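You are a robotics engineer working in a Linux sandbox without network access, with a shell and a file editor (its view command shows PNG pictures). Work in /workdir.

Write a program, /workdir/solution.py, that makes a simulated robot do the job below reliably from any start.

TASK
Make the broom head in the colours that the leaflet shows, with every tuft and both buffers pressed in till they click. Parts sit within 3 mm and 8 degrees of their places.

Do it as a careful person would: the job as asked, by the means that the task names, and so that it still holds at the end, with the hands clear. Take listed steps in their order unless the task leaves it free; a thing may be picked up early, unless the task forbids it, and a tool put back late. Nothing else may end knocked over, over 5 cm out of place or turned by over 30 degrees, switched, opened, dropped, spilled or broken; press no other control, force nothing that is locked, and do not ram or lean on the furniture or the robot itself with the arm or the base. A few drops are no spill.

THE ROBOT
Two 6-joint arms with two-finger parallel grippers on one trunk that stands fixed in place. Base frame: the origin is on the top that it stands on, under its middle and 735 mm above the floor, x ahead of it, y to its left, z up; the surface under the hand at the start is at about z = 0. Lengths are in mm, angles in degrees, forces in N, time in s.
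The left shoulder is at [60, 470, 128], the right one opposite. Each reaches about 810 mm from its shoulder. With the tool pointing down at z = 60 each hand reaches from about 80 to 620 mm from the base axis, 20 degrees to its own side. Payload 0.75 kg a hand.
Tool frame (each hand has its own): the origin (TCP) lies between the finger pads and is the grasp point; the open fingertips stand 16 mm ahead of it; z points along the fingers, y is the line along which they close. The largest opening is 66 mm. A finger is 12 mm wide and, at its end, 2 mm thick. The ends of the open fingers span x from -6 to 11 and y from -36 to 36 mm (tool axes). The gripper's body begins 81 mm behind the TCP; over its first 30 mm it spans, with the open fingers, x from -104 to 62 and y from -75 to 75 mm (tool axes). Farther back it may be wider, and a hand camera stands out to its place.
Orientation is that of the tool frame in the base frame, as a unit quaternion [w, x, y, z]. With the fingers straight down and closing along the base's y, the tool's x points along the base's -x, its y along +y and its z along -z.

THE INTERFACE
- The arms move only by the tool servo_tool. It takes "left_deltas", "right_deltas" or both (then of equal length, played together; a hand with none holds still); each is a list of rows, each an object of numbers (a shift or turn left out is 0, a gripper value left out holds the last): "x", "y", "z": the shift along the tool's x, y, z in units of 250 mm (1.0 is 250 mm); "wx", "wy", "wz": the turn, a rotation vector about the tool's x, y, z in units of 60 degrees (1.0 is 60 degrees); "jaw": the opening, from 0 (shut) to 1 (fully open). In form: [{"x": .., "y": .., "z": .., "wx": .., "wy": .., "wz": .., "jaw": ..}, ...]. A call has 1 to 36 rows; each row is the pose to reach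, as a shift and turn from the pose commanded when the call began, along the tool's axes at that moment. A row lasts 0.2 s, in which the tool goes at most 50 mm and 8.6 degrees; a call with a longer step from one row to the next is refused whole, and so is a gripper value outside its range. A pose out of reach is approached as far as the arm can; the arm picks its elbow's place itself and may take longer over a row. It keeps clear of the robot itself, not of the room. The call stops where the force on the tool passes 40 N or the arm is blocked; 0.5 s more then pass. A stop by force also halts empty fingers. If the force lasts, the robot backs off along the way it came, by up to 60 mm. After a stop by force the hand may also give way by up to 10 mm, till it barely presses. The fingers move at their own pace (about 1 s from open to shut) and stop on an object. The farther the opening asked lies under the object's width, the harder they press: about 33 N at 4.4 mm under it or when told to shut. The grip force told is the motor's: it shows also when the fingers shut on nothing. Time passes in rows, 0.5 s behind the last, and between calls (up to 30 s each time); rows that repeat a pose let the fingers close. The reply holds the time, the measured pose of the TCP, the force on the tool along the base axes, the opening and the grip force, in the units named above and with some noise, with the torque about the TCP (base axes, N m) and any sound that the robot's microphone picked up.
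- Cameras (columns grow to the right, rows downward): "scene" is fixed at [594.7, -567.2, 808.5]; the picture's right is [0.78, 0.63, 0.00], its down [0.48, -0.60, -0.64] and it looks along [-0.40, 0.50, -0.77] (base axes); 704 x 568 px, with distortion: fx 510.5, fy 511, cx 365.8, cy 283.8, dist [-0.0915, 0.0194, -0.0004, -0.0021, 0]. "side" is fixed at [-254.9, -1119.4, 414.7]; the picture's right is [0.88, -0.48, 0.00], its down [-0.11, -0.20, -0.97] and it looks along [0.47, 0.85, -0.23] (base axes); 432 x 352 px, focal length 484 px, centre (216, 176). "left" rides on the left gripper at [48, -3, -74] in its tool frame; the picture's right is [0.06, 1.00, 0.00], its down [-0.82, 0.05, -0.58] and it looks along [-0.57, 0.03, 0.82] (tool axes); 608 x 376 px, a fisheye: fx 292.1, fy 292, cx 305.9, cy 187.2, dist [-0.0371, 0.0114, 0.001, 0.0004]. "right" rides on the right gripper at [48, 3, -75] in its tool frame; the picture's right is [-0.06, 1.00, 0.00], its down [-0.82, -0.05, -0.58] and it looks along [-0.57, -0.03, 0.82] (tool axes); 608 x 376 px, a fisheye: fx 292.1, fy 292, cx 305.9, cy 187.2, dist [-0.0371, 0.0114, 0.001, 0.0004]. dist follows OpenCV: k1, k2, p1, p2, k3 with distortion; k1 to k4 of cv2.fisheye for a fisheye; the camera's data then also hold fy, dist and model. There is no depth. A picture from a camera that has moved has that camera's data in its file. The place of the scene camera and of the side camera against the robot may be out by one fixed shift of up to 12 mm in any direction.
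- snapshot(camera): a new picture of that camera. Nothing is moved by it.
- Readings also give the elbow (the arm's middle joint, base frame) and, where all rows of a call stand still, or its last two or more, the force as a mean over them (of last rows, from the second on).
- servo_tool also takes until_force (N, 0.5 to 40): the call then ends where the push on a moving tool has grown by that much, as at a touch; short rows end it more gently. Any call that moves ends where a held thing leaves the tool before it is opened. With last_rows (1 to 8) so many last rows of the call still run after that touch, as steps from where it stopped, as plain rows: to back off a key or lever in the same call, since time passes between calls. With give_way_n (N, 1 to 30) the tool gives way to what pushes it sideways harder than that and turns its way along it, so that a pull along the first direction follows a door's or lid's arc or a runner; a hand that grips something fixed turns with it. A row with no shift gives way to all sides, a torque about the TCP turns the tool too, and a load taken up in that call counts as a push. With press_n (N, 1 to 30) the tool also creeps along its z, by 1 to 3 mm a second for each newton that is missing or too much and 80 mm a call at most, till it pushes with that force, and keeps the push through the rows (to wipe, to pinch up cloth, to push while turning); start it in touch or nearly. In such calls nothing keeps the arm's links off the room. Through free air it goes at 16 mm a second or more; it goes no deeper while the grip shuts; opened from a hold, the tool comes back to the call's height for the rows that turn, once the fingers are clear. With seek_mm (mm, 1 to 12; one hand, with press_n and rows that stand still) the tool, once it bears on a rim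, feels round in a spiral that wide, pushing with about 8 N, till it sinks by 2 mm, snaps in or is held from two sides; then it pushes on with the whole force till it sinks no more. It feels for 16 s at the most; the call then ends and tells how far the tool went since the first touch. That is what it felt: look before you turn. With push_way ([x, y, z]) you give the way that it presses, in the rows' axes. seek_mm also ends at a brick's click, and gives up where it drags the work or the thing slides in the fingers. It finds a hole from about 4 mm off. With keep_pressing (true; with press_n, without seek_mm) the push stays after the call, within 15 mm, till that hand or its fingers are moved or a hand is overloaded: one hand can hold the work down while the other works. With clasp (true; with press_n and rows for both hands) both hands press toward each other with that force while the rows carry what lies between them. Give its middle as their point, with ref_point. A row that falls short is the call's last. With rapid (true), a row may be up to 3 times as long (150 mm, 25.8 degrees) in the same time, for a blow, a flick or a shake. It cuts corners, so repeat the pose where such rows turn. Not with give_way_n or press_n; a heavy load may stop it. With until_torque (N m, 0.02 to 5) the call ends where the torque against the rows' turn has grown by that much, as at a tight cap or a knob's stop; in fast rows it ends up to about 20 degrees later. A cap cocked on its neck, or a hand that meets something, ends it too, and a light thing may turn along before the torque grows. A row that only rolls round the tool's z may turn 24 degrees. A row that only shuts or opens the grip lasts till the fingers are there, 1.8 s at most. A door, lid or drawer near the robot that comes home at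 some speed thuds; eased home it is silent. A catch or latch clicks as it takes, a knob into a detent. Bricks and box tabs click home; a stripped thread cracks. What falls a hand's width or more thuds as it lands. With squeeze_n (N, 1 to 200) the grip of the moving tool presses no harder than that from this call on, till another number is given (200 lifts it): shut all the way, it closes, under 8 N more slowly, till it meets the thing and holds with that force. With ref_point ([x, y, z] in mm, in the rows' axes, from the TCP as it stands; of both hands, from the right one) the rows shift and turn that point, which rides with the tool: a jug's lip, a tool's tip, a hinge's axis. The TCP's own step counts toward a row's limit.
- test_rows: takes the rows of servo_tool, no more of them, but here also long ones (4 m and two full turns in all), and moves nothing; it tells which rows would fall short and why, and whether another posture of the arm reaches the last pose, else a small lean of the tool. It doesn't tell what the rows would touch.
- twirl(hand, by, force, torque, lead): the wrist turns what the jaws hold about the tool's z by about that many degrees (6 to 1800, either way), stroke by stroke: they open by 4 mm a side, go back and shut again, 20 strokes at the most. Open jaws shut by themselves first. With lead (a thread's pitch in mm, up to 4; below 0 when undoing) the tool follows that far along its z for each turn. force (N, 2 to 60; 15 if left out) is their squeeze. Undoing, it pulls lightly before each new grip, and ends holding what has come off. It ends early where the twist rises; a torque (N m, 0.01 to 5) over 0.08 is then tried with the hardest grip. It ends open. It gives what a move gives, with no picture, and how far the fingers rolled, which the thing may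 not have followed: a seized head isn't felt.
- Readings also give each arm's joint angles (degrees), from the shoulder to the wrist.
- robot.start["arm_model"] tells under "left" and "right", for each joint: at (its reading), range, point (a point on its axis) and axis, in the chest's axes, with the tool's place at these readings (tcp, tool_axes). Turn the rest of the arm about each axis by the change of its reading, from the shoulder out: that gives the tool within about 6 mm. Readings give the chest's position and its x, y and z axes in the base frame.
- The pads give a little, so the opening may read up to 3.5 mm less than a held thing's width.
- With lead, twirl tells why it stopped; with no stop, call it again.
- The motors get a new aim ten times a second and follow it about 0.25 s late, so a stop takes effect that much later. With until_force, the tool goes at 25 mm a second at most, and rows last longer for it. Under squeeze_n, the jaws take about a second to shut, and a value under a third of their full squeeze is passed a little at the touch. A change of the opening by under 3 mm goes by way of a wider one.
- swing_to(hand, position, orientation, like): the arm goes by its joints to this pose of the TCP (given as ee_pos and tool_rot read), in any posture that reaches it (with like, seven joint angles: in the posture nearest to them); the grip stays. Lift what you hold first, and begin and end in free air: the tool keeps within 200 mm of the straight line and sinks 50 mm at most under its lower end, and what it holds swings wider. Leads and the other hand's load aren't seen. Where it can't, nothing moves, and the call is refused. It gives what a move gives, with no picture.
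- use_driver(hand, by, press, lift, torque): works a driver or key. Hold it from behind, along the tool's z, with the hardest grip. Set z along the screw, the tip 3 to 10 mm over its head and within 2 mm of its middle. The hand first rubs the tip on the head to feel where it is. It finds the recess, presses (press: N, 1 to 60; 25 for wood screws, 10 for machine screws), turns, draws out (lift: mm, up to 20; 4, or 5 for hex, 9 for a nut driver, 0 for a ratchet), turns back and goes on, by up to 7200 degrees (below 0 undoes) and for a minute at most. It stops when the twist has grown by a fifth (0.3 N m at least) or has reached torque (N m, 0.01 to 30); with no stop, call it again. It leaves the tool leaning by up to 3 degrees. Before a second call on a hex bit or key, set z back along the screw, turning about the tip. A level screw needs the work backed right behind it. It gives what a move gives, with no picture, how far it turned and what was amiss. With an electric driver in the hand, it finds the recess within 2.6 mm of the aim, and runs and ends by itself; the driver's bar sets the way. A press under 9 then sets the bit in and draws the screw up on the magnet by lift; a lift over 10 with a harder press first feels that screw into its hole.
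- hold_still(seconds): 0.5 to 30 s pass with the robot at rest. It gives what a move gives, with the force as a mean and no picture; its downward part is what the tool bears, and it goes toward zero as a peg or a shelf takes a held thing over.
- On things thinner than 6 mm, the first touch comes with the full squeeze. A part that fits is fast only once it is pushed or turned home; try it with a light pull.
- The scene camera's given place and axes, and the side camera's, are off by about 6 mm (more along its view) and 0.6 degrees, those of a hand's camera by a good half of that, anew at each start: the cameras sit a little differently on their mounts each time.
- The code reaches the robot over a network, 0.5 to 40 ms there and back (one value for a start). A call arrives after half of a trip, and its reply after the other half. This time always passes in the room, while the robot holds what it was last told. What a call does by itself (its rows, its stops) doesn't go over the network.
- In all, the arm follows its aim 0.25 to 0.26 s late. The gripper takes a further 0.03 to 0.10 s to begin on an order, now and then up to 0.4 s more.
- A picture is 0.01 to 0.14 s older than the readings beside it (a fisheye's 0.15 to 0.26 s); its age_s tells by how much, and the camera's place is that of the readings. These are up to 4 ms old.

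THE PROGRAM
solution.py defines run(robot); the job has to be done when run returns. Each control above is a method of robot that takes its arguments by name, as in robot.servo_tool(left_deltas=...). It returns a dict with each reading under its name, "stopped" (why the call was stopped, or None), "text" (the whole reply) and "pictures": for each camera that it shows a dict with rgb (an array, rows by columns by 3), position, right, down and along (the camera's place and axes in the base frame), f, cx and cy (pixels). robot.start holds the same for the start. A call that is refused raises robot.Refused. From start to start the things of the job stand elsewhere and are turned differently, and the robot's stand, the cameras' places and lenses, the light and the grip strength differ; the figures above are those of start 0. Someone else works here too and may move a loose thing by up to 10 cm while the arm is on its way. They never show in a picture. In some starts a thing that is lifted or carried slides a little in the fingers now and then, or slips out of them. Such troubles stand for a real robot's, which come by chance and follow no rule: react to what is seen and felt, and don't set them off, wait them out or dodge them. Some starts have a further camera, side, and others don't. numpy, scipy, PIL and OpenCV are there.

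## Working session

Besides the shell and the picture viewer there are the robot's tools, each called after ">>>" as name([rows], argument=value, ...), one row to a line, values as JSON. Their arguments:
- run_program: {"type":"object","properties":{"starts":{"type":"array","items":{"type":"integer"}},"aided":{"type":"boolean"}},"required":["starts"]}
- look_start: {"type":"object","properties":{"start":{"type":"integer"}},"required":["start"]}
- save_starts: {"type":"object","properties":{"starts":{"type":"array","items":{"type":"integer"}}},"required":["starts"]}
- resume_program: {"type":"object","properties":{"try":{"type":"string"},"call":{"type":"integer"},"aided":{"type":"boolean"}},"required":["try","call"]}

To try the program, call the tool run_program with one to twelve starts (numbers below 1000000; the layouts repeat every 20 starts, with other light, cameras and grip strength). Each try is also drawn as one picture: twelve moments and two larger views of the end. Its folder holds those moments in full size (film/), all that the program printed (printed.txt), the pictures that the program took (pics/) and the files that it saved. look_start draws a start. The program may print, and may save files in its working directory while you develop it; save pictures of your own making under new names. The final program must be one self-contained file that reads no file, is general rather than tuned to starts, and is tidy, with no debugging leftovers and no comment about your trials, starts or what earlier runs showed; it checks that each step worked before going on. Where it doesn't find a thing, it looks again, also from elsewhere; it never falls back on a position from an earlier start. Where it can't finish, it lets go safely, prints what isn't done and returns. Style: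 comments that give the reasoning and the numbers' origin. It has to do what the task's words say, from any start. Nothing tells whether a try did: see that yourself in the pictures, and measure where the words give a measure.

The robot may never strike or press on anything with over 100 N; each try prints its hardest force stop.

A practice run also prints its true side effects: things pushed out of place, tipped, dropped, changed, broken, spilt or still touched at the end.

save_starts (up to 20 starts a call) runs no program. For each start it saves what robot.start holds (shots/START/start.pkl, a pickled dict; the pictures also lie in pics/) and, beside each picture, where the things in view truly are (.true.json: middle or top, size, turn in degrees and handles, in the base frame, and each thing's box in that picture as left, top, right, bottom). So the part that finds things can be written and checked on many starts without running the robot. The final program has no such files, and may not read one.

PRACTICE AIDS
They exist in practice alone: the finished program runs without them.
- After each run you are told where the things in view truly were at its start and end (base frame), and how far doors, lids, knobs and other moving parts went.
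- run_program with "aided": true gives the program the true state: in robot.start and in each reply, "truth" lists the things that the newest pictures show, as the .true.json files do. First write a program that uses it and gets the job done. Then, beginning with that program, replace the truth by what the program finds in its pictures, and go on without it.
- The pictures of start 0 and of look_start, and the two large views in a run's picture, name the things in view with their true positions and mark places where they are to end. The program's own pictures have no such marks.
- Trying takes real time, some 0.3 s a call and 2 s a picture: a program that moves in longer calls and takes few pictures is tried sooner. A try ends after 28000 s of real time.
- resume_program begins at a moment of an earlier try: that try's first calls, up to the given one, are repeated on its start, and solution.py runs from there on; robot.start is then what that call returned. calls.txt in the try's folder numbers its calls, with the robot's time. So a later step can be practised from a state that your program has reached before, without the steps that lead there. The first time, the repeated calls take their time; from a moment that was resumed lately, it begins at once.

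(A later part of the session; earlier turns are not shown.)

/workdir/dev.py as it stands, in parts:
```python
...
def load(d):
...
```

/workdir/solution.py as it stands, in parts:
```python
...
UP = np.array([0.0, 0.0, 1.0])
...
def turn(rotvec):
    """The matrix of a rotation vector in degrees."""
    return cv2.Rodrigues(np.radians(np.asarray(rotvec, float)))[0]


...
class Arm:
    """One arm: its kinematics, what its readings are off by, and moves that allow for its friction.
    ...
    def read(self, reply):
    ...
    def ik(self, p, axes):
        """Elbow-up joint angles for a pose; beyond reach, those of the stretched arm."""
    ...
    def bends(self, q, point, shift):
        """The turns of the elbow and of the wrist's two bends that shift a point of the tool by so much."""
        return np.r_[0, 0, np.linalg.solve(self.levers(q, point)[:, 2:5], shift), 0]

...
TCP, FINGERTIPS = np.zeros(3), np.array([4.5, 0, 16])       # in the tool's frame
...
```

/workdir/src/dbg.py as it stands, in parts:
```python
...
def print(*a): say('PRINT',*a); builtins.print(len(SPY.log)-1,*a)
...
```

```bash
cd /workdir; cut -c1-200 runs/029_start71/say.txt | awk '$1>=300 && $1<=700' | grep -v "drift\|push" | head -70
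```

```text
302 469s PICK left cream[283.0, 236.4, 12.0] L 14 q [-54.0, -83.0, 114.0, 16.0, 51.0, -64.0]
305 473s   look 0.86 cream[283.2, 235.2, 12.0] truth-[-0.25, -0.2, 0.0] tilt 0 [0.86]
311 480s   lower -0.53 n 4 start [-0.0, 0.2, 8.6] cross [-0.16, 0.23, -0.53] end [-0.16, 0.23, -0.53] F [0.5, -0.3, 0.5]
312 482s   gap 21.1 cream[18.4, -0.0, 67.7][-0.23, 0.0, -0.97]
312 482s  PUT cream[240.9, -74.3, 22.0] seat
313 485s    reply servo_tool {'stopped': 'stopped in row 13 (left hand): the held thing left the tool; the commanded pose is now the measured one', 'stopped in row 13 (left hand)': 'the held thing lef
313 485s PRINT Trying again: the left arm was stopped in row 13 (left hand): the held thing left the tool; the commanded pose is now the measured one
357 537s STOCK {'cream': 1, 'golden': 0, 'dark': 0, 'buffer': 0} cream[347.3, -440.7, 6.2][0.03, -0.99, 0.11] cream[346.0, 410.2, 6.2][0.99, -0.07, 0.12]
400 606s STOCK {'cream': 0, 'golden': 0, 'dark': 0, 'buffer': 0} cream[348.2, -440.5, 6.2][0.01, -0.99, 0.12] cream[346.1, 411.0, 6.1][0.99, -0.08, 0.12] cream[265.1, 151.4, 34.9][-0.99, -0.04, -0.12]
400 606s PICK left cream[265.1, 151.4, 34.9][-0.99, -0.04, -0.12] L 68 q [-84.0, -69.0, 112.0, 40.0, 50.0, 66.0]
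408 645s   look 0.88 cream[266.0, 151.5, 34.8][-0.99, -0.04, -0.13] truth-[-0.33, 0.09, -0.73] tilt 98 [0.47, 0.64, 0.59, 0.38, 0.54, 0.6, 0.36, 0.56, 0.44, 0.52, 0.44, 0.88, 0.71, 0.71, 0.55]
414 654s   lower 0.44 n 4 start [-2.3, -1.1, 10.5] cross [0.04, -0.11, 0.44] end [0.04, -0.11, 0.44] F [-0.2, -0.3, 0.3]
416 658s   gap 21.6 cream[61.3, 0.0, 30.5][-0.93, -0.0, -0.37]
416 658s  PUT cream[230.6, 242.7, 21.7][0.7, 0.7, 0.08] lay0
425 677s   lower -0.3 n 6 start [0.4, 1.0, 14.7] cross [0.3, -0.7, 7.0] end [-0.19, 0.41, -0.3] F [0.0, -0.1, 0.8]
428 681s PICK right cream[333.6, -41.8, 12.0] L 14 q [59.0, -54.0, 73.0, -5.0, 60.0, 17.0]
438 694s   look 0.77 cream[333.1, -42.3, 12.0] truth-[-2.1, -0.7, 0.0] tilt 0 [0.68, 0.36, 0.49, 0.35, 0.19, 0.77, 0.64, 0.41, 0.64, 0.38]
442 701s   lower 0.38 n 2 start [-1.8, -0.4, 9.5] cross [-0.3, -1.2, 0.4] end [-0.3, -1.2, 0.4] F [-0.5, -0.2, 0.1]
443 702s   gap 21.8 cream[18.0, 0.0, 68.7][-0.23, -0.0, -0.97]
443 702s  PUT cream[282.9, -73.9, 22.0] seat
445 708s    reply servo_tool {'heard': 'thud'}
447 711s PRINT dev drop [324.8, -47.9, 190.0]
447 711s PRINT Trying again: dropped
491 763s STOCK {'cream': 0, 'golden': 0, 'dark': 0, 'buffer': 0} cream[347.7, -439.9, 7.0][0.02, -1.0, 0.07] cream[346.1, 411.0, 6.1][0.99, -0.08, 0.12] cream[230.6, 242.7, 21.7][0.7, 0.7, 0.08]
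491 763s PICK left cream[246.6, -9.1, 36.0] L 14 q [-71.0, -54.0, 69.0, 5.0, 61.0, -13.0]
501 784s   look 0.83 cream[199.9, 29.2, 21.1][0.53, -0.69, 0.49] truth-[17.1, 3.6, 21.1] tilt 0 [0.39, 0.48, 0.55, 0.49, 0.54, 0.49, 0.43, 0.46, 0.49, 0.57, 0.31, 0.44, 0.42, 0.5, 0.83, 0.58]
501 784s PICK right cream[199.9, 29.2, 21.1][0.53, -0.69, 0.49] L -30M14 q [57.0, -56.0, 83.0, 34.0, 59.0, -87.0]
508 802s   look 0.41 cream[199.9, 29.2, 21.1][0.53, -0.69, 0.49] truth-[17.1, 3.6, 21.1] tilt 0 [0.23, 0.29, 0.35, 0.34, 0.24, 0.26, 0.33, 0.3, 0.41]
508 802s PRINT Trying again: the cream part is no longer where it was
552 858s STOCK {'cream': 0, 'golden': 0, 'dark': 0, 'buffer': 0} cream[348.5, -440.4, 6.1][0.01, -0.99, 0.12] cream[346.1, 411.0, 6.1][0.99, -0.08, 0.12] cream[230.6, 242.7, 21.7][0.7, 0.7, 0.08] crea
552 858s PICK right cream[334.8, -74.9, 41.1][-0.79, -0.6, 0.12] L 35 q [69.0, -72.0, 123.0, -104.0, 26.0, -52.0]
558 883s   look 1.15 cream[336.8, -73.2, 39.2][-0.79, -0.6, 0.14] truth-[-4.3, -1.7, 0.1] tilt 85 [0.4, 0.6, 0.4, 0.5, 0.2, 0.4, 0.5, 0.5, 0.4, 0.5, 0.4, 1.1, 1.1, 0.7, 0.7]
561 896s   lower -22.94 n 0 start [-106.7, -5.6, -22.9] cross [-106.7, -5.6, -22.9] end [-106.7, -5.6, -22.9] F [5.2, -10.8, 20.2]
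562 898s PRINT Trying again: the fingers did not close on the cream part
607 959s STOCK {'cream': 0, 'golden': 0, 'dark': 0, 'buffer': 0} cream[347.7, -439.8, 6.9][0.02, -1.0, 0.07] cream[346.1, 411.0, 6.1][0.99, -0.08, 0.12] cream[230.6, 242.7, 21.7][0.7, 0.7, 0.08]
607 959s PICK right cream[247.0, -9.9, 36.0] L 14 q [65.0, -56.0, 71.0, 9.0, 66.0, -42.0]
610 970s   look 0.93 cream[242.2, -1.5, 36.0] truth-[-4.2, 6.5, -14.0] tilt 0 [0.93]
616 977s   lower -1.75 n 4 start [-0.3, 0.4, 9.6] cross [1.1, -0.1, 1.0] end [-0.2, -0.8, -1.7] F [0.6, 1.9, 0.2]
617 979s   gap 22.9 cream[17.8, -0.0, 66.5][-0.23, 0.0, -0.97]
617 979s  PUT cream[357.8, -173.2, 12.0] rack
620 982s   held 0.27 cream[17.2, 0.5, 67.6][-0.22, -0.01, -0.98] gap 22.6 q [41.0, -72.0, 80.0, 9.0, 77.0, -50.0] truth-[-6.6, 18.3, -8.6] tilt 19
620 982s   held 0.26 cream[17.3, 0.6, 67.5][-0.22, -0.01, -0.97] gap 22.6 q [41.0, -72.0, 80.0, 9.0, 77.0, -50.0] truth-[-6.6, 18.4, -8.6] tilt 19
620 982s PRINT Trying again: the cream part is not properly in the hand
622 985s  PUT cream[263.8, -289.1, 12.0] lay40
642 1007s   lower 28.27 n 18 start [-4.6, -7.1, 54.1] cross [-0.3, -0.2, 44.8] end [1.8, 0.6, 28.3] F [-3.1, -6.1, 16.0]
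687 1061s STOCK {'cream': 1, 'golden': 0, 'dark': 1, 'buffer': 0} cream[347.3, -440.1, 7.2][0.03, -1.0, 0.07] cream[346.1, 411.0, 6.1][0.99, -0.08, 0.12] cream[230.6, 242.7, 21.7][0.7, 0.7, 0.08] gold
```

```bash
cd /workdir; cat src/e_find.py
```

```text
class Bench:
    """The things that stay put. BOXES are in the stock's frame: (x, y) of the middle, half sizes, top."""

    BOXES = np.array([(82.5, 0, 167.5, 400, MAT_Z), (125, 230, 50, 115, RACK_Z), (125, -230, 50, 115, RACK_Z),
                      (0, 0, 52, 122, STEP_Z), (0, 0, 30, 190, STEP_Z), (0, 0, 38, 175, STEP_Z),
                      (0, 0, 38, 140, STOCK_Z)])
    SHEET, SHEET_SLOPE = (420, 297), 60     # the leaflet is an A3 sheet on a sloping stand

    def __init__(self, stock, arms):
        self.stock, self.arms, self.sheet, self.parts = stock, arms, None, []

    def among(self, parts):
        """The bench with these parts on it, for another one to rest on."""
        bench = copy.copy(self)
        bench.parts = list(parts)
        return bench

    @property
    def seats(self):
        """Where the tip of a peg rests in each hole: the stock's 14, then the racks', which go through."""
        racks = [np.c_[RACK_HOLES + rack, np.full(7, MAT_Z - STOCK_Z)] for rack in self.BOXES[1:3, :2]]
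        return self.stock.at(np.concatenate([np.c_[STOCK_HOLES, np.full(14, -HOLE_DEPTH)]] + racks))

    def height(self, points, margin=0.0):
        """The top of what lies under these points; the table is at 0."""
        local = self.stock.local(points)
        top = np.zeros(local.shape[:-1])
        for x, y, half_x, half_y, z in self.BOXES:
            over = (np.abs(local[..., 0] - x) < half_x + margin) & (np.abs(local[..., 1] - y) < half_y + margin)
            top = np.where(over, np.maximum(top, z), top)
        return top

    def clearances(self, kind, feet, axes):
        """For poses of a part: how far it is from the bench and the parts on it, at several places along it."""
        if kind == "buffer":        # round the rim of its lower face
            side = np.cross(axes, [0.01, 0, 1])
            side /= np.linalg.norm(side, axis=1, keepdims=True)
            rim = ring(8)[:, :2] @ np.stack([side, np.cross(side, axes)], axis=1) * (BUFFER_R - 2)
            points, radii = (feet + (axes[:, 2:] < 0) * BUFFER_HEIGHT * axes)[:, None] + rim, 0
        else:
            points, radii = feet[:, None] + SECTIONS[:, :1] * axes[:, None], SECTIONS[:, 1]
        gaps = points[..., 2] - radii * np.hypot(axes[:, :1], axes[:, 1:2]) - self.height(points, -2)
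        middle = points.mean(axis=(0, 1))
        for part in self.parts:
            if math.dist(part.middle[:2], middle[:2]) < 100:
                gaps = np.minimum(gaps, part.distance(points) - radii)
        return gaps

    def unrest(self, kind, feet, axes):
        """A cost for poses that sink into the bench or are not borne on both sides of their middle.

        It grows slowly, as a part may also lean on something that is not known.
        """
        gaps = self.clearances(kind, feet, axes)
        halves = (gaps, gaps) if kind == "buffer" else (gaps[:, :6], gaps[:, 4:])
        return sum(0.03 * np.log1p((half.min(axis=1) / 2.5) ** 2) for half in halves)

    def laid_down(self, middles, headings):
        """(feet, axes) of tufts over these points that point these ways and lie as low as they can."""
        level = np.c_[np.cos(headings), np.sin(headings), 0 * headings]
        along = SECTIONS[:, 0] - TUFT_LENGTH / 2
        least = self.height(middles[:, None] + along[:, None] * level[:, None]) + SECTIONS[:, 1]
        slopes = np.arange(-0.6, 0.61, 0.04)
        # What has to be low is its centre of weight, 5 mm from the middle toward the head.
        heights = (least[:, None] - slopes[:, None] * (along - 5)).max(axis=2)
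        rise = slopes[heights.argmin(axis=1)][:, None]
        axes = level * np.sqrt(1 - rise ** 2) + rise * UP
        return np.c_[middles[:, :2], heights.min(axis=1) - 5 * rise[:, 0]] - TUFT_LENGTH / 2 * axes, axes

    def distance_to_uprights(self, points):
        """From points to the leaflet on its stand, the arms' feet and the camera post; below 0 inside."""
        corner, axes = self.sheet
        along, up, out = np.moveaxis((points - corner) @ axes, -1, 0)
        gaps = [np.maximum(np.maximum(out, np.abs(along) - self.SHEET[0] / 2), np.maximum(-up, up - self.SHEET[1]))]
        post = [((0, 0), 50, 62), ((0, 0), 34, 110), ((0, 0), 18, 200)]     # farther up it leans back out of the way
        for centre, radius, top in post + [(arm.shoulder[:2], 105, 90) for arm in self.arms]:
            gaps.append(np.maximum(np.linalg.norm(points[..., :2] - centre, axis=-1) - radius, points[..., 2] - top))
        return np.min(gaps, axis=0)

    def interpret(self, view):
        """Give a view its evidence: for each of KINDS a picture, 0 to 255, of what looks like it.

        Colours are ratios to the board's colour, which takes out light, exposure and cast. Typical logs
        (lightness, red-green, green-blue): cream (0, .04, .07), golden (-.6, .36, .72), dark (-1.6, .33,
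        .27), rubber (-1.35, 0, -.08), stock (-.2, .25, .32), rack (-.85, .4, .25). Cream is so near the
        board's colour that the grain of the bristles has to be there too.
        """
        points = self.stock.at(level_grid(np.arange(-75, 245, 12), np.arange(-390, 391, 12), MAT_Z - STOCK_Z))
        bare = points[(self.height(points, 12) == MAT_Z) & view.shows(points)]
        bare = bare[np.argsort(np.linalg.norm(bare - view.eye, axis=1))[:300]]
        if len(bare) >= 20:
            view.arm.board_colour = np.median(view.sample(view.rgb, bare), axis=0)
        view.board_colour = view.arm.board_colour
        colour = view.rgb / view.board_colour
        r, g, b = np.log(smooth(colour, 1) + 0.02).transpose(2, 0, 1)
        light, red, yellow = (r + g + b) / 3, r - g, g - b
        grey = np.log(colour.mean(axis=2) + 0.1)
        grain = smooth(np.abs(smooth(grey, 0.7) - smooth(grey, 1.8)), 2)
        cream = (ramp(red + yellow, 0.02, 0.07) * ramp(red + yellow, 0.34, 0.26) * ramp(red, -0.01, 0.015)
                 * ramp(yellow, -0.03, 0.01) * ramp(light, -0.85, -0.55) * ramp(grain, 0.007, 0.014))
        golden = ramp(yellow, 0.42, 0.56) * ramp(red, 0.6, 0.5) * ramp(light, -1.7, -1.4)
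        dark = ramp(light, -1.0, -1.3) * ramp(red, 0.12, 0.2) * ramp(red, 0.6, 0.5) * ramp(yellow, 0.62, 0.5)
        rubber = ramp(light, -0.85, -1.1) * ramp(red, 0.14, 0.08)
        # Thin lines are only mixed colours at edges.
        view.evidence = [(255 * smooth(cv2.morphologyEx(x, cv2.MORPH_OPEN, np.ones((5, 5))), 0.8)).astype(np.uint8)
                         for x in (cream, golden, dark, rubber)]
        return view

    def find_sheet(self, views):
        """Place the leaflet by its light lower edge against the table behind the board, then by its sides."""
        xs, ys = np.arange(252.0, 330), np.arange(-150.0, 151, 6) - self.stock.place[1]
        light = np.log(mosaic(views, self.stock.at(level_grid(xs, ys, 4 - STOCK_Z))).mean(axis=2) + 0.05)
        rise = np.clip(np.nan_to_num(ndimage.gaussian_filter1d(light, 1.5, axis=0, order=1)), -0.1, 0.1)
        columns, slants = np.arange(len(ys)), np.tan(np.radians(np.arange(-8, 8.1, 0.5)))
        rows = np.arange(len(xs))[:, None, None] - slants[:, None] * (ys - ys.mean())
        lines = ndimage.map_coordinates(rise, [rows, columns + 0 * rows], order=1).mean(axis=2)
        i, k = np.unravel_index(lines.argmax(), lines.shape)
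        foot = self.stock.at([xs[i], ys.mean(), 4 - STOCK_Z])
        # Its axes: to the right as it is read, up along the slope, and out of the paper.
        axes = rz(self.stock.place[3] + math.degrees(math.atan(slants[k])) - 90) @ rx(self.SHEET_SLOPE)
        half = self.SHEET[0] // 2
        along = np.arange(-half - 130.0, half + 131, 2)
        light = np.log(mosaic(views, foot + level_grid(along, np.arange(6, 80, 6), 0) @ axes.T).mean(axis=2) + 0.05)
        rise = np.nan_to_num(ndimage.gaussian_filter1d(light, 1.5, axis=0, order=1)).mean(axis=1)
        self.sheet = foot + axes[:, 0] * (along[(rise[:-half] - rise[half:]).argmax()] + half), axes

    def read_leaflet(self, views):
        """The kind of tuft for each of STOCK_HOLES, from the panel "from above"; None if it is not plain.

        The panel is the sheet's lower right one. It draws the stock as a bar of 134 by 29 mm with
        the tufts as dots, 15.1 by 15.8 mm apart, which are told by their colour against the wood.
        """
        foot, axes = self.sheet
        picture = mosaic(views, foot + level_grid(np.arange(35.0, 215), np.arange(25.0, 110), 0) @ axes.T)
        logs = np.nan_to_num(np.log(picture + 0.05)).astype(np.float32)
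        bar = np.pad(np.full((134, 29), 1 / (134 * 29)), 6, constant_values=-1 / (146 * 41 - 134 * 29))
        fits = cv2.matchTemplate(-logs[..., 2], bar.astype(np.float32), cv2.TM_CCORR)
        middle = np.array(np.unravel_index(fits.argmax(), fits.shape)) + (np.array(bar.shape) - 1) / 2
        dots = middle + STOCK_HOLES[:, ::-1] * [-15.1 / 40, 15.8 / 42]
        dot, left, right = (View.at(smooth(logs, 1.0), (dots + [shift, 0])[:, ::-1]) for shift in (0, -7.5, 7.5))
        red, _, blue = (dot - (left + right) / 2).T
        kinds = np.select([(blue > 0.35) & (red > 0), (blue < 0.2) & (red > -0.05), red < -0.25], KINDS[:3], "")
        return kinds.tolist() if fits.max() > 0.5 and all(kinds) else None


def mosaic(views, points):
    """The median colour of the points in the views that show them from near; NaN where none does."""
    colours = np.array([np.where((view.shows(points) & (np.linalg.norm(points - view.eye, axis=-1) < 430))[..., None],
                                 view.sample(view.rgb, points) / view.board_colour, np.nan) for view in views])
    count = np.sum(~np.isnan(colours), axis=0)
    ordered = np.sort(colours, axis=0)      # NaN sorts last
    return sum(np.take_along_axis(ordered, k[None], axis=0)[0] for k in (np.maximum(count - 1, 0) // 2, count // 2)) / 2


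def occupancy(views, points):
    """For each kind, 0 to 1: how well the views agree that it fills these points.

    A view in which a point looks like another part says nothing, as that part may stand in the way.
    """
    votes = np.zeros((5, len(points)), np.float32)
    for view in views:
        weight = ramp(np.linalg.norm(points - view.eye, axis=1), 450, 300)
        near = np.flatnonzero(weight)
        if len(near):
            pixels = view.project(points[near])
            weight = weight[near] * view.shows(points[near], pixels)
            looks = np.array([view.at(layer, pixels) for layer in view.evidence]) / 255
            votes[:, near] += weight * np.vstack([looks, np.clip(1 - looks.sum(axis=0), 0, 1)])
    return votes[:4] / (votes[:4] + 1.5 * votes[4] + 0.6)


def colours(view, points):
    """For each kind, 0 to 1: how much these points look like it in this view."""
    return {kind: view.sample(layer, points).mean() / 255 for kind, layer in zip(KINDS, view.evidence)}


def views_of(views, part, most=7):
    """The nearest views that show most of the part."""
    points = part.at(np.linspace(0, part.length, 5))
    shown = [view for view in views if view.shows(points).mean() > 0.55]
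    return sorted(shown, key=lambda view: np.linalg.norm(view.eye - points[2]))[:most]


def without(view, parts):
    """A copy of the view that is blind behind these parts and on their outlines, which must prove no other part."""
    reach = view.clear.copy()
    for part in parts:
        side = unit(np.cross(part.axis, [1, 0.1, 0.01]))
        spokes = ring(12)[:, :2] @ [side, np.cross(side, part.axis)]
        rings = np.array([part.at(h) + part.radius(h) * spokes for h in np.linspace(0, part.length, 7)])
        if np.all((rings - view.eye) @ view.axes[:, 2] > 0):
            pixels = view.project(rings).round().astype(np.int32)
            depths = np.linalg.norm(rings.mean(axis=1) - view.eye, axis=1)
            own = np.full_like(reach, 255)
            for k in np.argsort(-depths[1:]):
                depth = min(depths[k:k + 2].min() / view.DEPTH_STEP, 255)
                cv2.fillConvexPoly(own, cv2.convexHull(pixels[k:k + 2].reshape(-1, 2)), int(depth))
            width = int(4 * view.focal[0] / depths[3]) + 1      # 4 mm
            cv2.polylines(own, [cv2.convexHull(pixels.reshape(-1, 2)), pixels[-1]], True, 0, width)
            reach = np.minimum(reach, own)
    view = copy.copy(view)
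    view.clear = reach
    return view


def fit_lying(views, bench, kind, spot):
    """Some fits (match, part) of a part that lies or leans near spot."""
    n = np.arange(400)
    z = 1 - 1.4 * (n + 0.5) / len(n)        # a spiral of directions, down to 24 degrees under the level
    ways = np.c_[np.sqrt(1 - z * z) * np.cos(2.4 * n), np.sqrt(1 - z * z) * np.sin(2.4 * n), z]
    if kind == "buffer":
        ways = ways[z > -0.1][::2]
        families = [(spot - ways * BUFFER_HEIGHT / 2, ways)]
    else:
        # Either its bristles pass through the spot, at any slope, or it lies on the bench near there.
        heights, places, headings = np.arange(28, 74, 9), spot + square(32, 4), np.radians(np.arange(0, 360, 10))
        axes = np.tile(ways, (len(heights), 1))
        families = [(spot - axes * np.repeat(heights, len(ways))[:, None], axes),
                    bench.laid_down(np.repeat(places, len(headings), axis=0), np.tile(headings, len(places)))]
    starts = []
    for feet, axes in families:
        unrest = bench.unrest(kind, feet, axes)
        if kind != "buffer":
            along = 6, 28, 39, 51, 63, 74       # the peg and the bristles
            sign = np.mean([occupancy(views, feet + h * axes)[KINDS.index(kind)] for h in along], axis=0)
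            best = np.argsort(unrest - sign)[:250]
            feet, axes, unrest = feet[best], axes[best], unrest[best]
        scores = match(views, kind, feet, axes, 2.0) - unrest
        starts += zip(scores, feet, axes)
    starts.sort(key=first, reverse=True)
    # Which end is the head shows only in the details, so the best poses that differ are all refined.
    tried = []
    for _, foot, axis in starts:
        if len(tried) < 3 and all(math.dist(foot, other) > 14 for other in tried):
            tried.append(foot)
            part = Part(kind, foot, axis)
            yield fit_free(views, part, bench), part


def fit_seated(views, bench, kind):
    """Fits (match, part) of tufts that stand in the stock, where their neighbours hide most of them.

    The rim of an empty hole matches by up to 0.7, a tuft in it by 0.9 or more.
    """
    for seat in bench.seats[:len(STOCK_HOLES)] if kind != "buffer" else ():
        part = Part(kind, seat)
        shown = views_of(views, part)
        if shown and (quality := fit_upright(shown, part, 3)) > 0.8 and math.dist(part.foot, seat) < 4:
            yield quality, part


class Search:
    """Finds loose parts in a set of views: the occupancy proposes poses, and their outlines decide."""

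    PITCH, ORIGIN = 5.0, np.array([110.0, -570.0, 5.0])     # the grid covers the board and a hand's width round it

    def __init__(self, views, bench, known):
        self.views, self.bench, self.known = views, bench, list(known)
        self.grid = self.ORIGIN + self.PITCH * np.moveaxis(np.indices((104, 229, 24)), 0, -1)
        self.free = (self.grid[..., 2] > bench.height(self.grid, 3) + 1) & (bench.distance_to_uprights(self.grid) > 6)
        self.volume = np.zeros((4,) + self.free.shape, np.float32)

    def weigh(self):
        self.volume[:, self.free] = occupancy(self.views, self.grid[self.free])
        for part in self.known:
            self.erase(part)

    def filled(self, kind, points):
        cells = np.moveaxis((points - self.ORIGIN) / self.PITCH, -1, 0)
        return ndimage.map_coordinates(self.volume[KINDS.index(kind)], cells, order=1)

    def fill(self, part):
        """How well the part's kind fills it; 0 if another kind does better, as outlines are alike in all tufts."""
        fills = {kind: self.filled(kind, part.at(np.linspace(0.4, 0.9, 6) * part.length)).mean() for kind in KINDS}
        return fills[part.kind] * (max(fills, key=fills.get) == part.kind)

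    def erase(self, part):
        middle = ((part.middle - self.ORIGIN) / self.PITCH).astype(int)
        near = tuple(slice(max(0, k - 14), k + 15) for k in middle)
        self.volume[(slice(None),) + near] *= part.distance(self.grid[near]) > 6

    def upright(self, kind):
        """Parts that stand on what is under them, or in a hole there."""
        floor = self.grid[:, :, 0] * [1, 1, 0]
        floor[..., 2] = self.bench.height(floor)
        if kind == "buffer":        # a black disc with none around it
            r = self.PITCH * np.hypot(*np.mgrid[-6:7, -6:7])
            disc, around = r < 15, (r > 24) & (r < 32)
            signs = ndimage.convolve(self.filled(kind, floor + 11 * UP), disc / disc.sum() - around / around.sum())
        else:
            signs = smooth(np.mean([self.filled(kind, floor + h * UP) for h in range(30, 67, 9)], axis=0), 0.7)
        for place in peaks(signs, 7, 0.3)[:12]:
            x, y, z = floor[place]
            heights = {z, float(self.bench.height(floor[place], 6)), float(self.bench.height(floor[place], -6))}
            if kind != "buffer":
                heights |= {seat[2] for seat in self.bench.seats if math.dist(seat[:2], (x, y)) < 8}
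            parts = [Part(kind, (x, y, z)) for z in heights]
            views = views_of(self.views, parts[0])
            if len(views) >= 2:
                yield max(((fit_upright(views, part), part) for part in parts), key=first)

    def tilted(self, kind, most):
        """Parts at any angle through the densest spots that are left."""
        for cell in peaks(ndimage.gaussian_filter(self.volume[KINDS.index(kind)], 1.0), 7, 0.25)[:most]:
            views = views_of(self.views, Part("buffer", self.grid[cell]))
            if len(views) >= 2:
                yield from fit_lying(views, self.bench.among(self.known), kind, self.grid[cell])

    def parts(self, wanted, least):
        """The parts that match by least or more, the best first, and as many of each kind as wanted at the most."""
        wanted, doubtful, before = dict(wanted), [], len(self.known)

        def candidates(find):
            return [found for kind in KINDS if wanted[kind] for found in find(kind)]

        def take(found, limit, fill=0.2):
            for quality, part in sorted(found, key=first, reverse=True):
                if quality > limit(part) and self.fill(part) > fill and wanted[part.kind] > 0:
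                    wanted[part.kind] -= 1
                    self.known.append(part)
                    self.erase(part)
                else:
                    doubtful.append((quality, part))

        self.weigh()
        # A buffer that leans on an edge still matches a level one by 0.85.
        take(candidates(self.upright), lambda part: 0.65 if part.is_tuft else 0.9)
        if any(wanted.values()):
            self.views = [without(view, self.known) for view in self.views]
            self.weigh()
            take(candidates(lambda kind: fit_seated(self.views, self.bench, kind)), lambda part: least, 0.1)
            take(doubtful + candidates(lambda kind: self.tilted(kind, 4 + 2 * wanted[kind])), lambda part: least)
        return self.known[before:]


def peaks(values, width, least):
    """Indices of the local maxima above least, highest first."""
    found = np.argwhere((values == ndimage.maximum_filter(values, width)) & (values > least))
    return sorted(map(tuple, found), key=lambda index: -values[index])
```

```bash
cd /workdir; cat src/d_fit.py
```

```text
# A tuft from the tip of its peg up: peg, metal ferrule, cone of bristles. A buffer is a disc with a bore.
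PEG_R, PEG_LENGTH, FERRULE_R, FERRULE_TO, HEAD_R, HEAD_TO, TUFT_LENGTH = 5.7, 13.5, 7.8, 22.0, 12.3, 78.0, 80.0
TAPER = (HEAD_R - FERRULE_R) / (HEAD_TO - FERRULE_TO)
BUFFER_R, BUFFER_HEIGHT, BORE_R = 17.15, 16.0, 4.1
STRETCH = np.linspace(-1, 1, 5)         # an outline is made of stretches of five points


def ramp(x, zero, one):
    return np.clip((x - zero) / (one - zero), 0, 1)


def cone_radius(h):
    return FERRULE_R + TAPER * (h - FERRULE_TO)


SECTIONS = np.array([(2, PEG_R), (PEG_LENGTH, FERRULE_R)]       # (height, radius) along a tuft
                    + [(h, cone_radius(h)) for h in np.linspace(FERRULE_TO, HEAD_TO, 7)])


def outline_table(rims, flanks):
    """Stretches of a round part's outline as rows of (h, r, angle, side, then what they count for).

    Angles go round the axis from the side that faces the eye. The last five numbers: weight as a
    colour edge seen end-on and from the side, the same as a silhouette, and the side that metal is on.
    """
    rows = [(h, r, a + 0.33 * STRETCH, 0, *use) for h, r, angles, use in rims for a in angles]
    rows += [(h, r, 0, side, *use) for h, r, use in flanks for side in (-1, 1)]
    return np.array([np.broadcast_arrays(*row, STRETCH)[:-1] for row in rows]).transpose(1, 0, 2)


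NEAR, FAR, ROUND = (-0.8, 0, 0.8), (2.2, 3.14, 4.08), np.arange(8) * np.pi / 4
TUFT_OUTLINE = outline_table(
    [(0, PEG_R, NEAR, (0, 0.4, 0, 0, 0)),
     (PEG_LENGTH, FERRULE_R, NEAR, (0, 2, 0, 0, 1)), (FERRULE_TO, FERRULE_R, NEAR, (0, 2, 0, 0, -1)),
     (HEAD_TO, HEAD_R, NEAR, (0.7, 0.5, 1, 0, 0)), (HEAD_TO + 1, HEAD_R, FAR, (0.7, 0.7, 1, 1, 0))],
    [(6 + 4 * STRETCH, PEG_R, (0, 0.4, 0, 0, 0))]
    + [(h + 5 * STRETCH, cone_radius(h + 5 * STRETCH), (0, 1, 0, 1, 0)) for h in (29, 42, 55, 68)])
BUFFER_OUTLINE = outline_table(
    [(BUFFER_HEIGHT, BORE_R, ROUND, (1, 1, 0, 0, 0)), (BUFFER_HEIGHT, BUFFER_R, FAR, (1, 1, 1, 1, 0)),
     (0, BUFFER_R, NEAR, (1, 1, 1, 1, 0))],
    [(8 + 7 * STRETCH, BUFFER_R, (0, 1, 0, 1, 0))])


class Part:
    """A tuft or a buffer: the middle of its underside (foot) and the way its axis points from there."""

    def __init__(self, kind, foot, axis=UP):
        self.kind, self.foot, self.axis = kind, np.array(foot, float), np.array(axis, float)
        self.is_tuft = kind != "buffer"
        self.length = TUFT_LENGTH if self.is_tuft else BUFFER_HEIGHT

    @property
    def upright(self):
        return self.axis[2] > 0.97      # 14 degrees, as far as a rack's hole lets a tuft lean

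    @property
    def middle(self):
        return self.at(self.length / 2)

    def at(self, h):
        return self.foot + np.multiply.outer(h, self.axis)

    def radius(self, h):
        return cone_radius(np.clip(h, FERRULE_TO, TUFT_LENGTH)) if self.is_tuft else BUFFER_R

    def sits_in(self, seat):
        """A buffer may hang askew on its pin; a tuft that is deep in a hole cannot lean, whatever it seems to do."""
        straight = self.upright or not self.is_tuft or self.foot[2] < seat.foot[2] + HOLE_DEPTH / 2
        return self.kind == seat.kind and straight and math.dist(self.foot[:2], seat.foot[:2]) < 5

    def out_of(self, p, axes):
        """From the frame of a tool with this pose into the base frame."""
        return Part(self.kind, p + axes @ self.foot, axes @ self.axis)

    def into(self, p, axes):
        return Part(self.kind, (self.foot - p) @ axes, self.axis @ axes)

    def distance(self, points):
        """From points to the part's surface; below 0 inside."""
        h = (points - self.foot) @ self.axis
        across = np.linalg.norm(points - self.at(h), axis=-1) - self.radius(h)
        along = np.abs(h - self.length / 2) - self.length / 2
        return np.hypot(np.maximum(across, 0), np.maximum(along, 0)) + np.minimum(np.maximum(across, along), 0)


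def outline_match(view, kind, feet, axes, blur, held=False):
    """For each of many poses of a part: how much of its outline the view bears out, and of how much.

    An outline counts where colour changes across it in one sense all along a stretch, where the
    part's own kind ends at it, and where the ferrule makes it bluer on one side (lighter or darker).
    """
    h, r, angle, side, *use = BUFFER_OUTLINE if kind == "buffer" else TUFT_OUTLINE
    edge_end_on, edge_side, shape_end_on, shape_side, metal = (x[:, 0] for x in use)
    up = np.sum((view.eye - feet) * axes, axis=1, keepdims=True)
    front = view.eye - feet - up * axes
    away = np.linalg.norm(front, axis=1, keepdims=True) + 1e-9
    front /= away
    # A cone's flanks are seen where the line of sight grazes it; from near its axis its head hides them.
    reach = BUFFER_R + 0 * up if kind == "buffer" else cone_radius(up)
    angle = (angle + side * np.arccos(np.clip(reach / away, -1, 1))[..., None])[..., None]
    sideways = ramp(away / np.maximum(up, 1e-9), 0.17, 0.32)
    feet, axes, front = (x[:, None, None] for x in (feet, axes, front))
    centres = feet + h[..., None] * axes
    pixels = view.project(centres + r[..., None] * (np.cos(angle) * front + np.sin(angle) * np.cross(axes, front)))
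    normal = np.gradient(pixels, axis=2)[..., ::-1] * [1, -1]
    normal /= np.linalg.norm(normal, axis=-1, keepdims=True) + 1e-9
    tones = view.tones(blur)
    change = (view.at(tones, pixels + normal) - view.at(tones, pixels - normal)).mean(axis=2) * blur / 2
    bluer = change @ [0, 1, 0.3]
    metallic = metal * bluer * (1 + 0.5 * np.abs(change[..., 0]) / (np.abs(bluer) + 0.015))
    step = np.where(metal, metallic, np.linalg.norm(change, axis=-1))
    edge = step / (np.abs(step) + 0.12)     # one strong edge must not outweigh the rest
    # The silhouette is tested 2 mm to either side of the outline.
    middle = feet + axes * (BUFFER_HEIGHT / 2 if kind == "buffer" else 55)
    outward = np.sign(np.sum((pixels - view.project(middle)) * normal, axis=-1, keepdims=True)) * normal
    outward *= 2 * blur * view.focal[0] / np.linalg.norm(centres - view.eye, axis=-1, keepdims=True)
    own = view.evidence[KINDS.index(kind)]
    shape = (view.at(own, pixels - outward) - view.at(own, pixels + outward)).mean(axis=2) / 255
    seen = 1.0 if held else view.shows(centres, pixels).all(axis=2)
    edge_weight = seen * (edge_end_on + sideways * (edge_side - edge_end_on))
    shape_weight = seen * (shape_end_on + sideways * (shape_side - shape_end_on)) * 0.6
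    return np.sum(edge * edge_weight + shape * shape_weight, axis=1), np.sum(edge_weight + shape_weight, axis=1)


def match(views, kind, feet, axes, blur, held=False):
    """For each pose, how well the views bear out its outline: about 1 for a true one, little where little is seen."""
    feet, axes = np.broadcast_arrays(np.atleast_2d(feet), np.atleast_2d(axes))
    found, sought = np.sum([outline_match(view, kind, feet, axes, blur, held) for view in views], axis=0)
    return found / (sought + 4) / (0.36 if kind == "cream" else 0.55)     # cream has faint edges on the board


def climb(score, start, steps, rounds):
    """Pattern search with a score that takes many rows at once: the best arguments near start."""
    best, steps = np.array(start, float), np.array(steps, float)
    one = np.concatenate([np.eye(len(best)), -np.eye(len(best))])
    moves = np.unique(np.concatenate([one, (one[:, None] + one).reshape(-1, len(best))]), axis=0)
    moves = moves[np.argsort(np.abs(moves).sum(axis=1))]        # a tie goes to standing still
    for _ in range(rounds):
        for _ in range(8):
            k = score(best + moves * steps).argmax()
            if k == 0:
                break
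            best = best + moves[k] * steps
        steps /= 2
    return best


def square(reach, step):
    """Level shifts on a grid."""
    return level_grid(*[np.arange(-reach, reach + 0.01, step)] * 2, 0).reshape(-1, 3)


def fit_upright(views, part, reach=6.0):
    """Slide an upright part to where it matches best, and give that match."""
    feet = part.foot + square(reach, 1.5)
    foot = feet[match(views, part.kind, feet, UP, 1.4).argmax()]
    xy = climb(lambda v: match(views, part.kind, np.c_[v, np.full(len(v), foot[2])], UP, 0.8), foot[:2], [0.6] * 2, 3)
    part.foot, part.axis = np.r_[xy, foot[2]], UP
    return match(views, part.kind, part.foot, UP, 0.8)[0]


def bend(part, across, v):
    """Poses near the part's: rows of v move its two ends along two ways across it, and all of it lengthwise."""
    low, high = (16, HEAD_TO) if part.is_tuft else (-24, BUFFER_HEIGHT)
    top = part.at(high) + v[:, :2] @ across
    axes = top - part.at(low) - v[:, 2:4] @ across
    axes /= np.linalg.norm(axes, axis=1, keepdims=True)
    return top - (high - v[:, 4:]) * axes, axes


def fit_free(views, part, bench):
    """Move and turn a part that lies or leans to where it matches best and is borne, and give that match."""
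    side = unit(np.cross(part.axis, [0.01, 0, 1]))
    across = np.array([side, np.cross(side, part.axis)])

    def score(v, blur):
        poses = bend(part, across, v)
        return match(views, part.kind, *poses, blur) - bench.unrest(part.kind, *poses)

    v = np.zeros(5)
    for blur, step, rounds in ((2.0, 2.5, 1), (1.4, 1.2, 1), (0.8, 0.6, 2)):
        v = climb(lambda v: score(v, blur), v, [step] * 5, rounds)
    quality, (feet, axes) = score(v[None], 0.8)[0], bend(part, across, v[None])
    part.foot, part.axis = feet[0] + np.clip(-bench.clearances(part.kind, feet, axes).min(), 0, 3) * UP, axes[0]
    return quality


def fit_held(view, part, spread=1.0):
    """Move a part that is about there in the hand to where the view shows it, and give the match.

    One view tells little about depth. So the part is taken to sit within the usual mm of where it was
    gripped, and only a much better match may put it far from there, as after a slide or a knock.
    """
    closing = view.tool[1][:, 1]
    across = np.array([np.cross(closing, part.axis), closing])
    usual = np.array([1, 1.2, 2, 3, 3] if part.is_tuft else [2.5, 1.2, 2.5, 1.2, 2])
    possible = spread * np.array([10, 2.5, 18, 8, 8] if part.is_tuft else [10, 2.5, 12, 3, 6])

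    def score(v, blur):
        unusual = np.log1p((v / usual) ** 2).sum(axis=1)
        return match([view], part.kind, *bend(part, across, v), blur, held=True) - 0.04 * unusual

    v = np.zeros(5)
    for moved in ([0, 2], [0, 4], [2, 3], [0, 4]):      # two numbers at a time, over all that is possible
        trials = np.tile(v, (169, 1))
        trials[:, moved] += square(1, 1 / 6)[:, :2] * possible[moved]
        v = trials[score(trials, 2.0).argmax()]
    for blur, step, rounds in ((1.6, 1.0, 1), (1.0, 0.5, 3)):
        v = climb(lambda v: score(v, blur), v, [step] * 5, rounds)
    (part.foot,), (part.axis,) = bend(part, across, v[None])
    return match([view], part.kind, part.foot, part.axis, 1.0, held=True)[0]
```

```bash
cd /workdir; cat k2.py; cat > t6.py <<'E'
import pickle,sys,math,glob,numpy as np
exec(open('solution.py').read())
class R: pass
rows=[]
for path in sorted(glob.glob('runs/02[4689]_start*/log.pkl')):
    L,K=pickle.load(open(path,'rb')); r=R(); r.start=L[0][2]
    if 'arm_model' not in r.start: continue
    arms={n:Arm(r,n) for n in ('left','right')}
    held=None
    for i,t,k in K:
        if t=='held': held=k
        if t=='lower':
            a=arms[k['arm']]; a.read(L[i][2]); q=a.q
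            amp=np.abs(a.bends(q,np.array([20,0,40.]),UP)).max(); amp0=np.abs(a.bends(q,TCP,UP)).max()
            rows.append((path[5:16],i,amp0,amp,q[3],q[4],k['free'],*k['T'][0],*k['T'][-1],len(k['T'])))
A=np.array([r[2:] for r in rows]); print(len(A),np.percentile(A[:,0],[5,25,50,75,90,95,98,99,100]).round(2))
for r in sorted(rows,key=lambda r:-r[2])[:40]: print(r[0],r[1],np.round(r[2:],1).tolist())
E
python t6.py
```

```text
from dev import *
import time
def job_at(run,call=10**9):
    L,K=pickle.load(open(f'/workdir/runs/{run}/log.pkl','rb'))
    S=[k for i,t,k in K if t in('state','stock') and i<=call][-1]
    class R: start=L[0][2]
    j=Job(R)
    for a,e in zip(j.arms,S['err']): a.error=e
    j.calibration.stock=Plate(STOCK_HOLES,S['plates'][0]); j.bench=Bench(j.calibration.stock,j.arms); j.bench.sheet=S['sheet']; j.planner=Planner(j.bench,j.arms)
    j.seats=[Part(*p) for p in S['seats']]; j.placed=[j.seats[i] for i in S['placed']]; j.loose=[Part(*p) for p in S['loose']]
    return j
if __name__=='__main__':
    j=job_at('018_start4'); p=[p for p in j.loose if not p.upright][0]; print(p.foot,p.axis,j.bench.stock.place, j.bench.stock.local(p.foot))
    arm=j.arms[1]
    for g in Grasp.all_for('cream')[4:]:
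        place=p;held=g.held
        frame = rz(heading(place.axis)) @ ry(math.degrees(math.acos(min(1, place.axis[2]))))
        upright = shortest_turn(DOWN @ held.axis, UP) @ DOWN
        for roll in range(0,360,15):
            axes = frame @ rz(roll) @ upright; q=place.foot-axes@held.foot
            if axes[2,2]<-.3 and abs(axes[2,1])<.1: print(g.lean,roll,q,arm.aim(q,axes).round(),round(arm.strain(q,axes),2),round(arm.strain(np.r_[q[:2],OVER],axes),2),j.planner.crowding(q,axes,38.6,j.others(p)), j.planner.best_pose(arm,held,p,j.others(p))[0])
1227 [0.25 0.32 0.37 0.42 0.5  0.55 0.9  1.18 3.16]
029_start69 682 [3.2, 2.0, -79.6, 40.8, 13.0, 6.4, 12.3, 21.8, 1.4, -3.3, 2.6, 11.0]
029_start74 307 [2.3, 2.9, 77.6, 44.8, 0.0, -25.6, -11.4, 4.3, -1.1, -1.0, -0.2, 3.0]
029_start69 322 [2.0, 2.3, 64.4, 33.8, 0.0, -15.6, -6.1, 7.5, -0.5, 0.1, -0.6, 5.0]
026_start62 647 [1.7, 1.2, -74.6, 43.9, 13.0, -16.3, 4.4, 21.1, 2.8, 3.0, 9.2, 7.0]
026_start62 632 [1.6, 1.2, -73.7, 44.1, 13.0, -16.9, 5.3, 20.7, 3.0, 1.5, 10.2, 7.0]
026_start60 610 [1.6, 1.2, 67.2, 37.7, 13.0, -11.1, -2.2, 22.5, 1.5, -0.5, 0.7, 11.0]
029_start68 495 [1.5, 1.0, 54.0, 31.8, 17.1, -59.2, -34.5, 29.3, 0.4, -3.4, 9.6, 18.0]
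026_start62 617 [1.5, 1.1, -71.2, 42.5, 13.0, -14.8, 3.8, 22.0, 3.2, 1.9, 9.4, 8.0]
026_start51 365 [1.4, 2.0, -123.4, 32.3, 13.0, -51.0, 42.4, 24.6, 2.9, -0.8, 2.1, 16.0]
026_start62 601 [1.4, 1.0, -69.2, 42.5, 13.0, -12.0, 3.9, 21.6, 3.2, 2.3, 9.3, 9.0]
026_start60 415 [1.3, 1.0, 60.9, 35.7, 13.0, -10.1, -1.8, 22.2, 2.5, -0.9, 1.8, 12.0]
026_start56 778 [1.2, 1.0, 61.3, 38.5, 13.0, 2.4, -9.0, 24.0, 0.6, 1.4, 0.7, 13.0]
029_start63 977 [1.2, 0.9, -57.7, 36.3, 13.0, 2.0, 11.0, 23.0, -0.7, -1.2, 0.4, 10.0]
026_start62 584 [1.2, 0.9, -65.0, 41.3, 13.0, -10.2, 3.5, 22.4, 3.2, 1.7, 8.5, 10.0]
029_start64 512 [1.2, 0.9, 61.6, 39.7, 46.0, -112.4, -9.7, 53.7, -0.0, 0.6, -0.1, 33.0]
026_start53 640 [1.1, 0.9, 63.3, 41.2, 13.0, 1.6, -8.5, 23.6, 0.8, 2.5, 0.7, 13.0]
029_start63 470 [1.1, 0.9, 62.8, 39.9, 13.0, 3.7, -12.7, 22.6, 1.2, 3.1, 5.6, 10.0]
029_start69 342 [1.0, 0.8, -64.8, 44.0, 13.0, 0.2, 6.4, 23.5, 1.8, -1.1, 0.4, 11.0]
029_start72 457 [1.0, 0.9, 65.4, 47.5, 0.0, -4.8, -1.2, 7.2, -0.5, -0.8, 0.7, 3.0]
026_start62 566 [1.0, 0.8, -60.9, 40.9, 13.0, -10.2, 2.8, 22.9, 2.3, 3.1, 8.6, 9.0]
024_start23 469 [1.0, 0.8, 57.7, 39.1, 13.0, 3.0, -11.4, 23.7, -1.5, 0.1, -0.3, 11.0]
024_start37 527 [1.0, 0.8, 58.2, 39.7, 13.0, -5.5, -0.5, 25.2, 1.5, -1.5, 1.8, 12.0]
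024_start22 526 [0.9, 0.8, -63.1, 44.4, 13.0, -6.2, 2.0, 23.0, 2.9, -0.1, 1.0, 12.0]
026_start61 518 [0.9, 0.8, -61.7, 43.8, 13.0, -8.6, 3.6, 22.4, 0.2, 1.3, -0.5, 12.0]
029_start64 467 [0.9, 0.7, -60.8, 43.0, 13.0, 3.0, 8.0, 23.8, 0.4, -3.4, 8.5, 9.0]
026_start62 549 [0.9, 0.7, -59.1, 41.8, 13.0, -8.1, 3.2, 23.1, 3.0, 1.4, 9.1, 9.0]
029_start71 1113 [0.8, 0.6, -53.0, 39.1, 13.0, 3.3, 6.0, 24.0, 0.1, 0.0, 0.8, 9.0]
024_start25 651 [0.8, 0.6, 43.8, 36.0, 16.0, 5.8, -6.8, 27.7, 0.2, 0.2, 0.8, 12.0]
029_start72 475 [0.8, 0.6, -56.9, 42.6, 13.0, 4.3, 6.3, 24.4, -0.3, -0.0, -0.4, 10.0]
029_start72 901 [0.7, 0.6, -58.8, 44.8, 13.0, 2.7, 5.4, 24.7, 0.5, 0.4, 0.4, 10.0]
029_start68 773 [0.7, 0.6, -54.7, 43.2, 13.0, 0.7, 7.0, 23.4, 0.1, -0.0, 0.5, 9.0]
029_start64 450 [0.7, 0.6, -54.5, 42.3, 13.0, 1.8, 6.7, 23.6, 0.8, -4.0, 7.5, 10.0]
029_start68 1148 [0.7, 0.6, -54.7, 43.3, 13.0, -0.3, 6.0, 23.3, 1.2, 0.2, 0.3, 11.0]
026_start58 663 [0.7, 0.6, 56.0, 44.6, 13.0, -0.3, -5.2, 23.1, 0.3, 0.2, -0.0, 11.0]
024_start24 591 [0.7, 0.6, -62.5, 48.2, 13.0, 2.0, 6.4, 25.5, 0.3, -0.9, 0.6, 11.0]
029_start65 789 [0.7, 0.6, 38.5, 35.3, 16.0, 4.0, -7.1, 28.3, 0.0, -0.4, 0.5, 13.0]
029_start66 588 [0.7, 0.6, -56.0, 45.3, 13.0, 0.1, 5.1, 23.4, 0.9, -0.7, 0.7, 12.0]
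029_start71 561 [0.7, 0.5, 157.8, 33.8, 0.0, -106.7, -5.6, -22.9, -106.7, -5.6, -22.9, 1.0]
029_start64 432 [0.6, 0.5, -52.8, 43.6, 13.0, 2.1, 6.6, 23.8, 1.3, -3.5, 7.7, 10.0]
026_start55 435 [0.6, 0.5, 2.0, 37.0, 14.2, -2.7, -0.4, 24.6, 0.5, -0.4, 0.2, 15.0]
```

```bash
cd /workdir; cut -c1-420 runs/029_start71/say.txt | awk '$1>=175 && $1<=200'; cat > t7.py <<'E'
import pickle,numpy as np
exec(open('solution.py').read())
L,K=pickle.load(open('runs/029_start71/log.pkl','rb'))
class R: start=L[0][2]
a=Arm(R,'left')
for i in range(194,201):
    n,k,r=L[i]
    if 'left_ee_pos' in r:
        a.read(r); print(i,n,len(k.get('left_deltas',[])),r['time_s'],r['left_ee_pos'],a.q.round(),r['left_contact_force'],r['left_moment'],r['left_finger_gap'],a.read_pose[1][:,2].round(2),a.read_pose[1][:,0].round(2))
print(L[198][2]['text'][:900])
a.read(L[197][2]); p0,ax=a.read_pose
for row in L[198][1]['left_deltas']:
    p=p0+ax@np.array([row['x'],row['y'],row['z']])*250; A=ax@turn(np.array([row['wx'],row['wy'],row['wz']])*60); print(p.round(),a.ik(p,A).round())
E
python t7.py
```

```text
182 279s STOCK {'cream': 0, 'golden': 0, 'dark': 0, 'buffer': 0} cream[347.3, -440.7, 6.2][0.03, -0.99, 0.11] cream[301.6, 54.0, 28.0][0.96, -0.27, -0.05]
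182 279s PICK left cream[301.6, 54.0, 28.0][0.96, -0.27, -0.05] L 90 q [-55.0, -36.0, 50.0, 0.0, 77.0, -41.0]
188 307s   look 0.87 cream[301.7, 55.7, 27.8][0.95, -0.3, -0.04] truth-[-0.9, -1.8, -0.1] tilt 92 [0.37, 0.52, 0.45, 0.45, 0.59, 0.28, 0.48, 0.51, 0.65, 0.87, 0.87, 0.78, 0.87]
194 316s   lower -0.31 n 4 start [-0.3, -0.4, 12.6] cross [0.24, -0.45, -0.31] end [0.24, -0.45, -0.31] F [-0.6, -0.8, 0.9]
196 320s   gap 21.8 cream[66.4, -0.0, 6.6][-1.0, 0.0, 0.0]
196 320s  PUT cream[265.2, 288.0, 21.7][0.7, 0.7, 0.08] lay0
198 326s    reply servo_tool {'stopped': 'stopped in row 10 (left hand): the force on the tool passed its limit at 40 N (the readings are from after the stop); the commanded pose is now the measured one', 'stopped in row 10 (left hand)': 'the force on the tool passed its limit at 40 N (the readings are from after the stop); the commanded pose is now the measured one'}
198 326s PRINT Trying again: the left arm was stopped in row 10 (left hand): the force on the tool passed its limit at 40 N (the readings are from after the stop); the commanded pose is now the measured one
194 servo_tool 2 315.8 [363.9, 30.6, 33.2] [-55. -36.  50.   0.  77. -38.] [-0.6, -0.8, 0.9] [0.06, 0.02, -0.03] 37.2 [-0.01  0.02 -1.  ] [-0.96  0.29  0.01]
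195 servo_tool 3 317.3 [364.3, 30.6, 33.0] [-55. -36.  50.   0.  77. -38.] [0.3, -0.4, 1.4] [0.04, 0.08, -0.01] 21.8 [-0.01  0.02 -1.  ] [-0.96  0.29  0.01]
196 servo_tool 9 319.7 [364.9, 31.7, 102.6] [-55. -38.  42.   1.  88. -40.] [-0.8, -0.1, -1.4] [-0.04, 0.02, -0.02] 21.8 [-0.01  0.03 -1.  ] [-0.96  0.27  0.01]
197 servo_tool 18 323.9 [315.4, 333.1, 139.9] [-33. -90. 109.   7.  70. -81.] [0.4, -0.1, 0.6] [0.01, 0.05, -0.02] 21.8 [ 0.08  0.09 -0.99] [-0.69 -0.72 -0.12]
198 servo_tool 10 326.5 [333.9, 300.2, 87.5] [-35. -83. 113.   7.  54. -84.] [0.3, -0.2, -1.2] [-0.07, -0.05, 0.01] 0.0 [ 0.16  0.   -0.99] [-0.7  -0.71 -0.11]
199 servo_tool 6 328.2 [331.2, 303.7, 187.8] [-35. -90.  99.   6.  75. -82.] [0.6, 0.1, -1.9] [0.0, -0.04, 0.03] 0.0 [ 0.14  0.02 -0.99] [-0.69 -0.71 -0.11]
200 swing_to 0 329.0 [330.8, 303.0, 187.7] [-35. -90.  99.   6.  75. -82.] [-0.8, -0.2, -1.2] [0.04, -0.03, 0.02] 0.0 [ 0.14  0.02 -0.99] [-0.69 -0.71 -0.11]
time_s: 326.5
left_ee_pos: [333.9, 300.2, 87.5]
left_tool_rot: [0.073, -0.383, 0.921, -0.028]
left_contact_force: [0.3, -0.2, -1.2]
left_moment: [-0.07, -0.05, 0.01]
left_finger_gap: 0.0
left_grasp_force: 15.5
left_joint angles: [35.1, -4.6, 0.0, 124.0, -6.6, 53.6, 83.8]
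left_elbow: [89.2, 450.0, 431.9]
right_ee_pos: [289.1, -455.5, 280.8]
right_tool_rot: [-0.015, 0.022, 1.0, -0.014]
right_contact_force: [0.3, -0.8, -0.4]
right_moment: [-0.01, -0.02, -0.01]
right_finger_gap: 66.0
right_grasp_force: 0.1
right_joint angles: [4.8, -22.4, 0.0, 102.4, -1.4, 102.0, 7.1]
right_elbow: [1.1, -475.0, 428.1]
left joints allow a turn about the tool's z of: [260.0, -90.0]
chest position: [-0.0, -0.2, 128.0]
chest axes: [[1.0, 0.0, 0.0], [0.0, 1.0, 0.0], [0.0, 0.0, 1.0]]
stops so far: 1, the hardest at 40 N
stopped in row 10 (left hand): the force on the tool passed its limit at 40 N (the readings are
[314. 332. 145.] [-33. -91. 109.   7.  70. -81.]
[314. 332. 127.] [-33. -89. 110.   7.  68. -82.]
[314. 332. 116.] [-33. -88. 111.   7.  66. -82.]
[314. 331. 105.] [-33. -87. 112.   7.  64. -82.]
[314. 331.  94.] [-33. -85. 113.   7.  62. -83.]
[314. 331.  82.] [-33. -84. 114.   8.  60. -83.]
[314. 331.  71.] [-33. -83. 115.   8.  59. -83.]
[313. 331.  60.] [-33. -81. 116.   8.  57. -84.]
[313. 331.  49.] [-33. -80. 117.   8.  55. -84.]
[313. 331.  49.] [-33. -80. 117.   8.  55. -84.]
```

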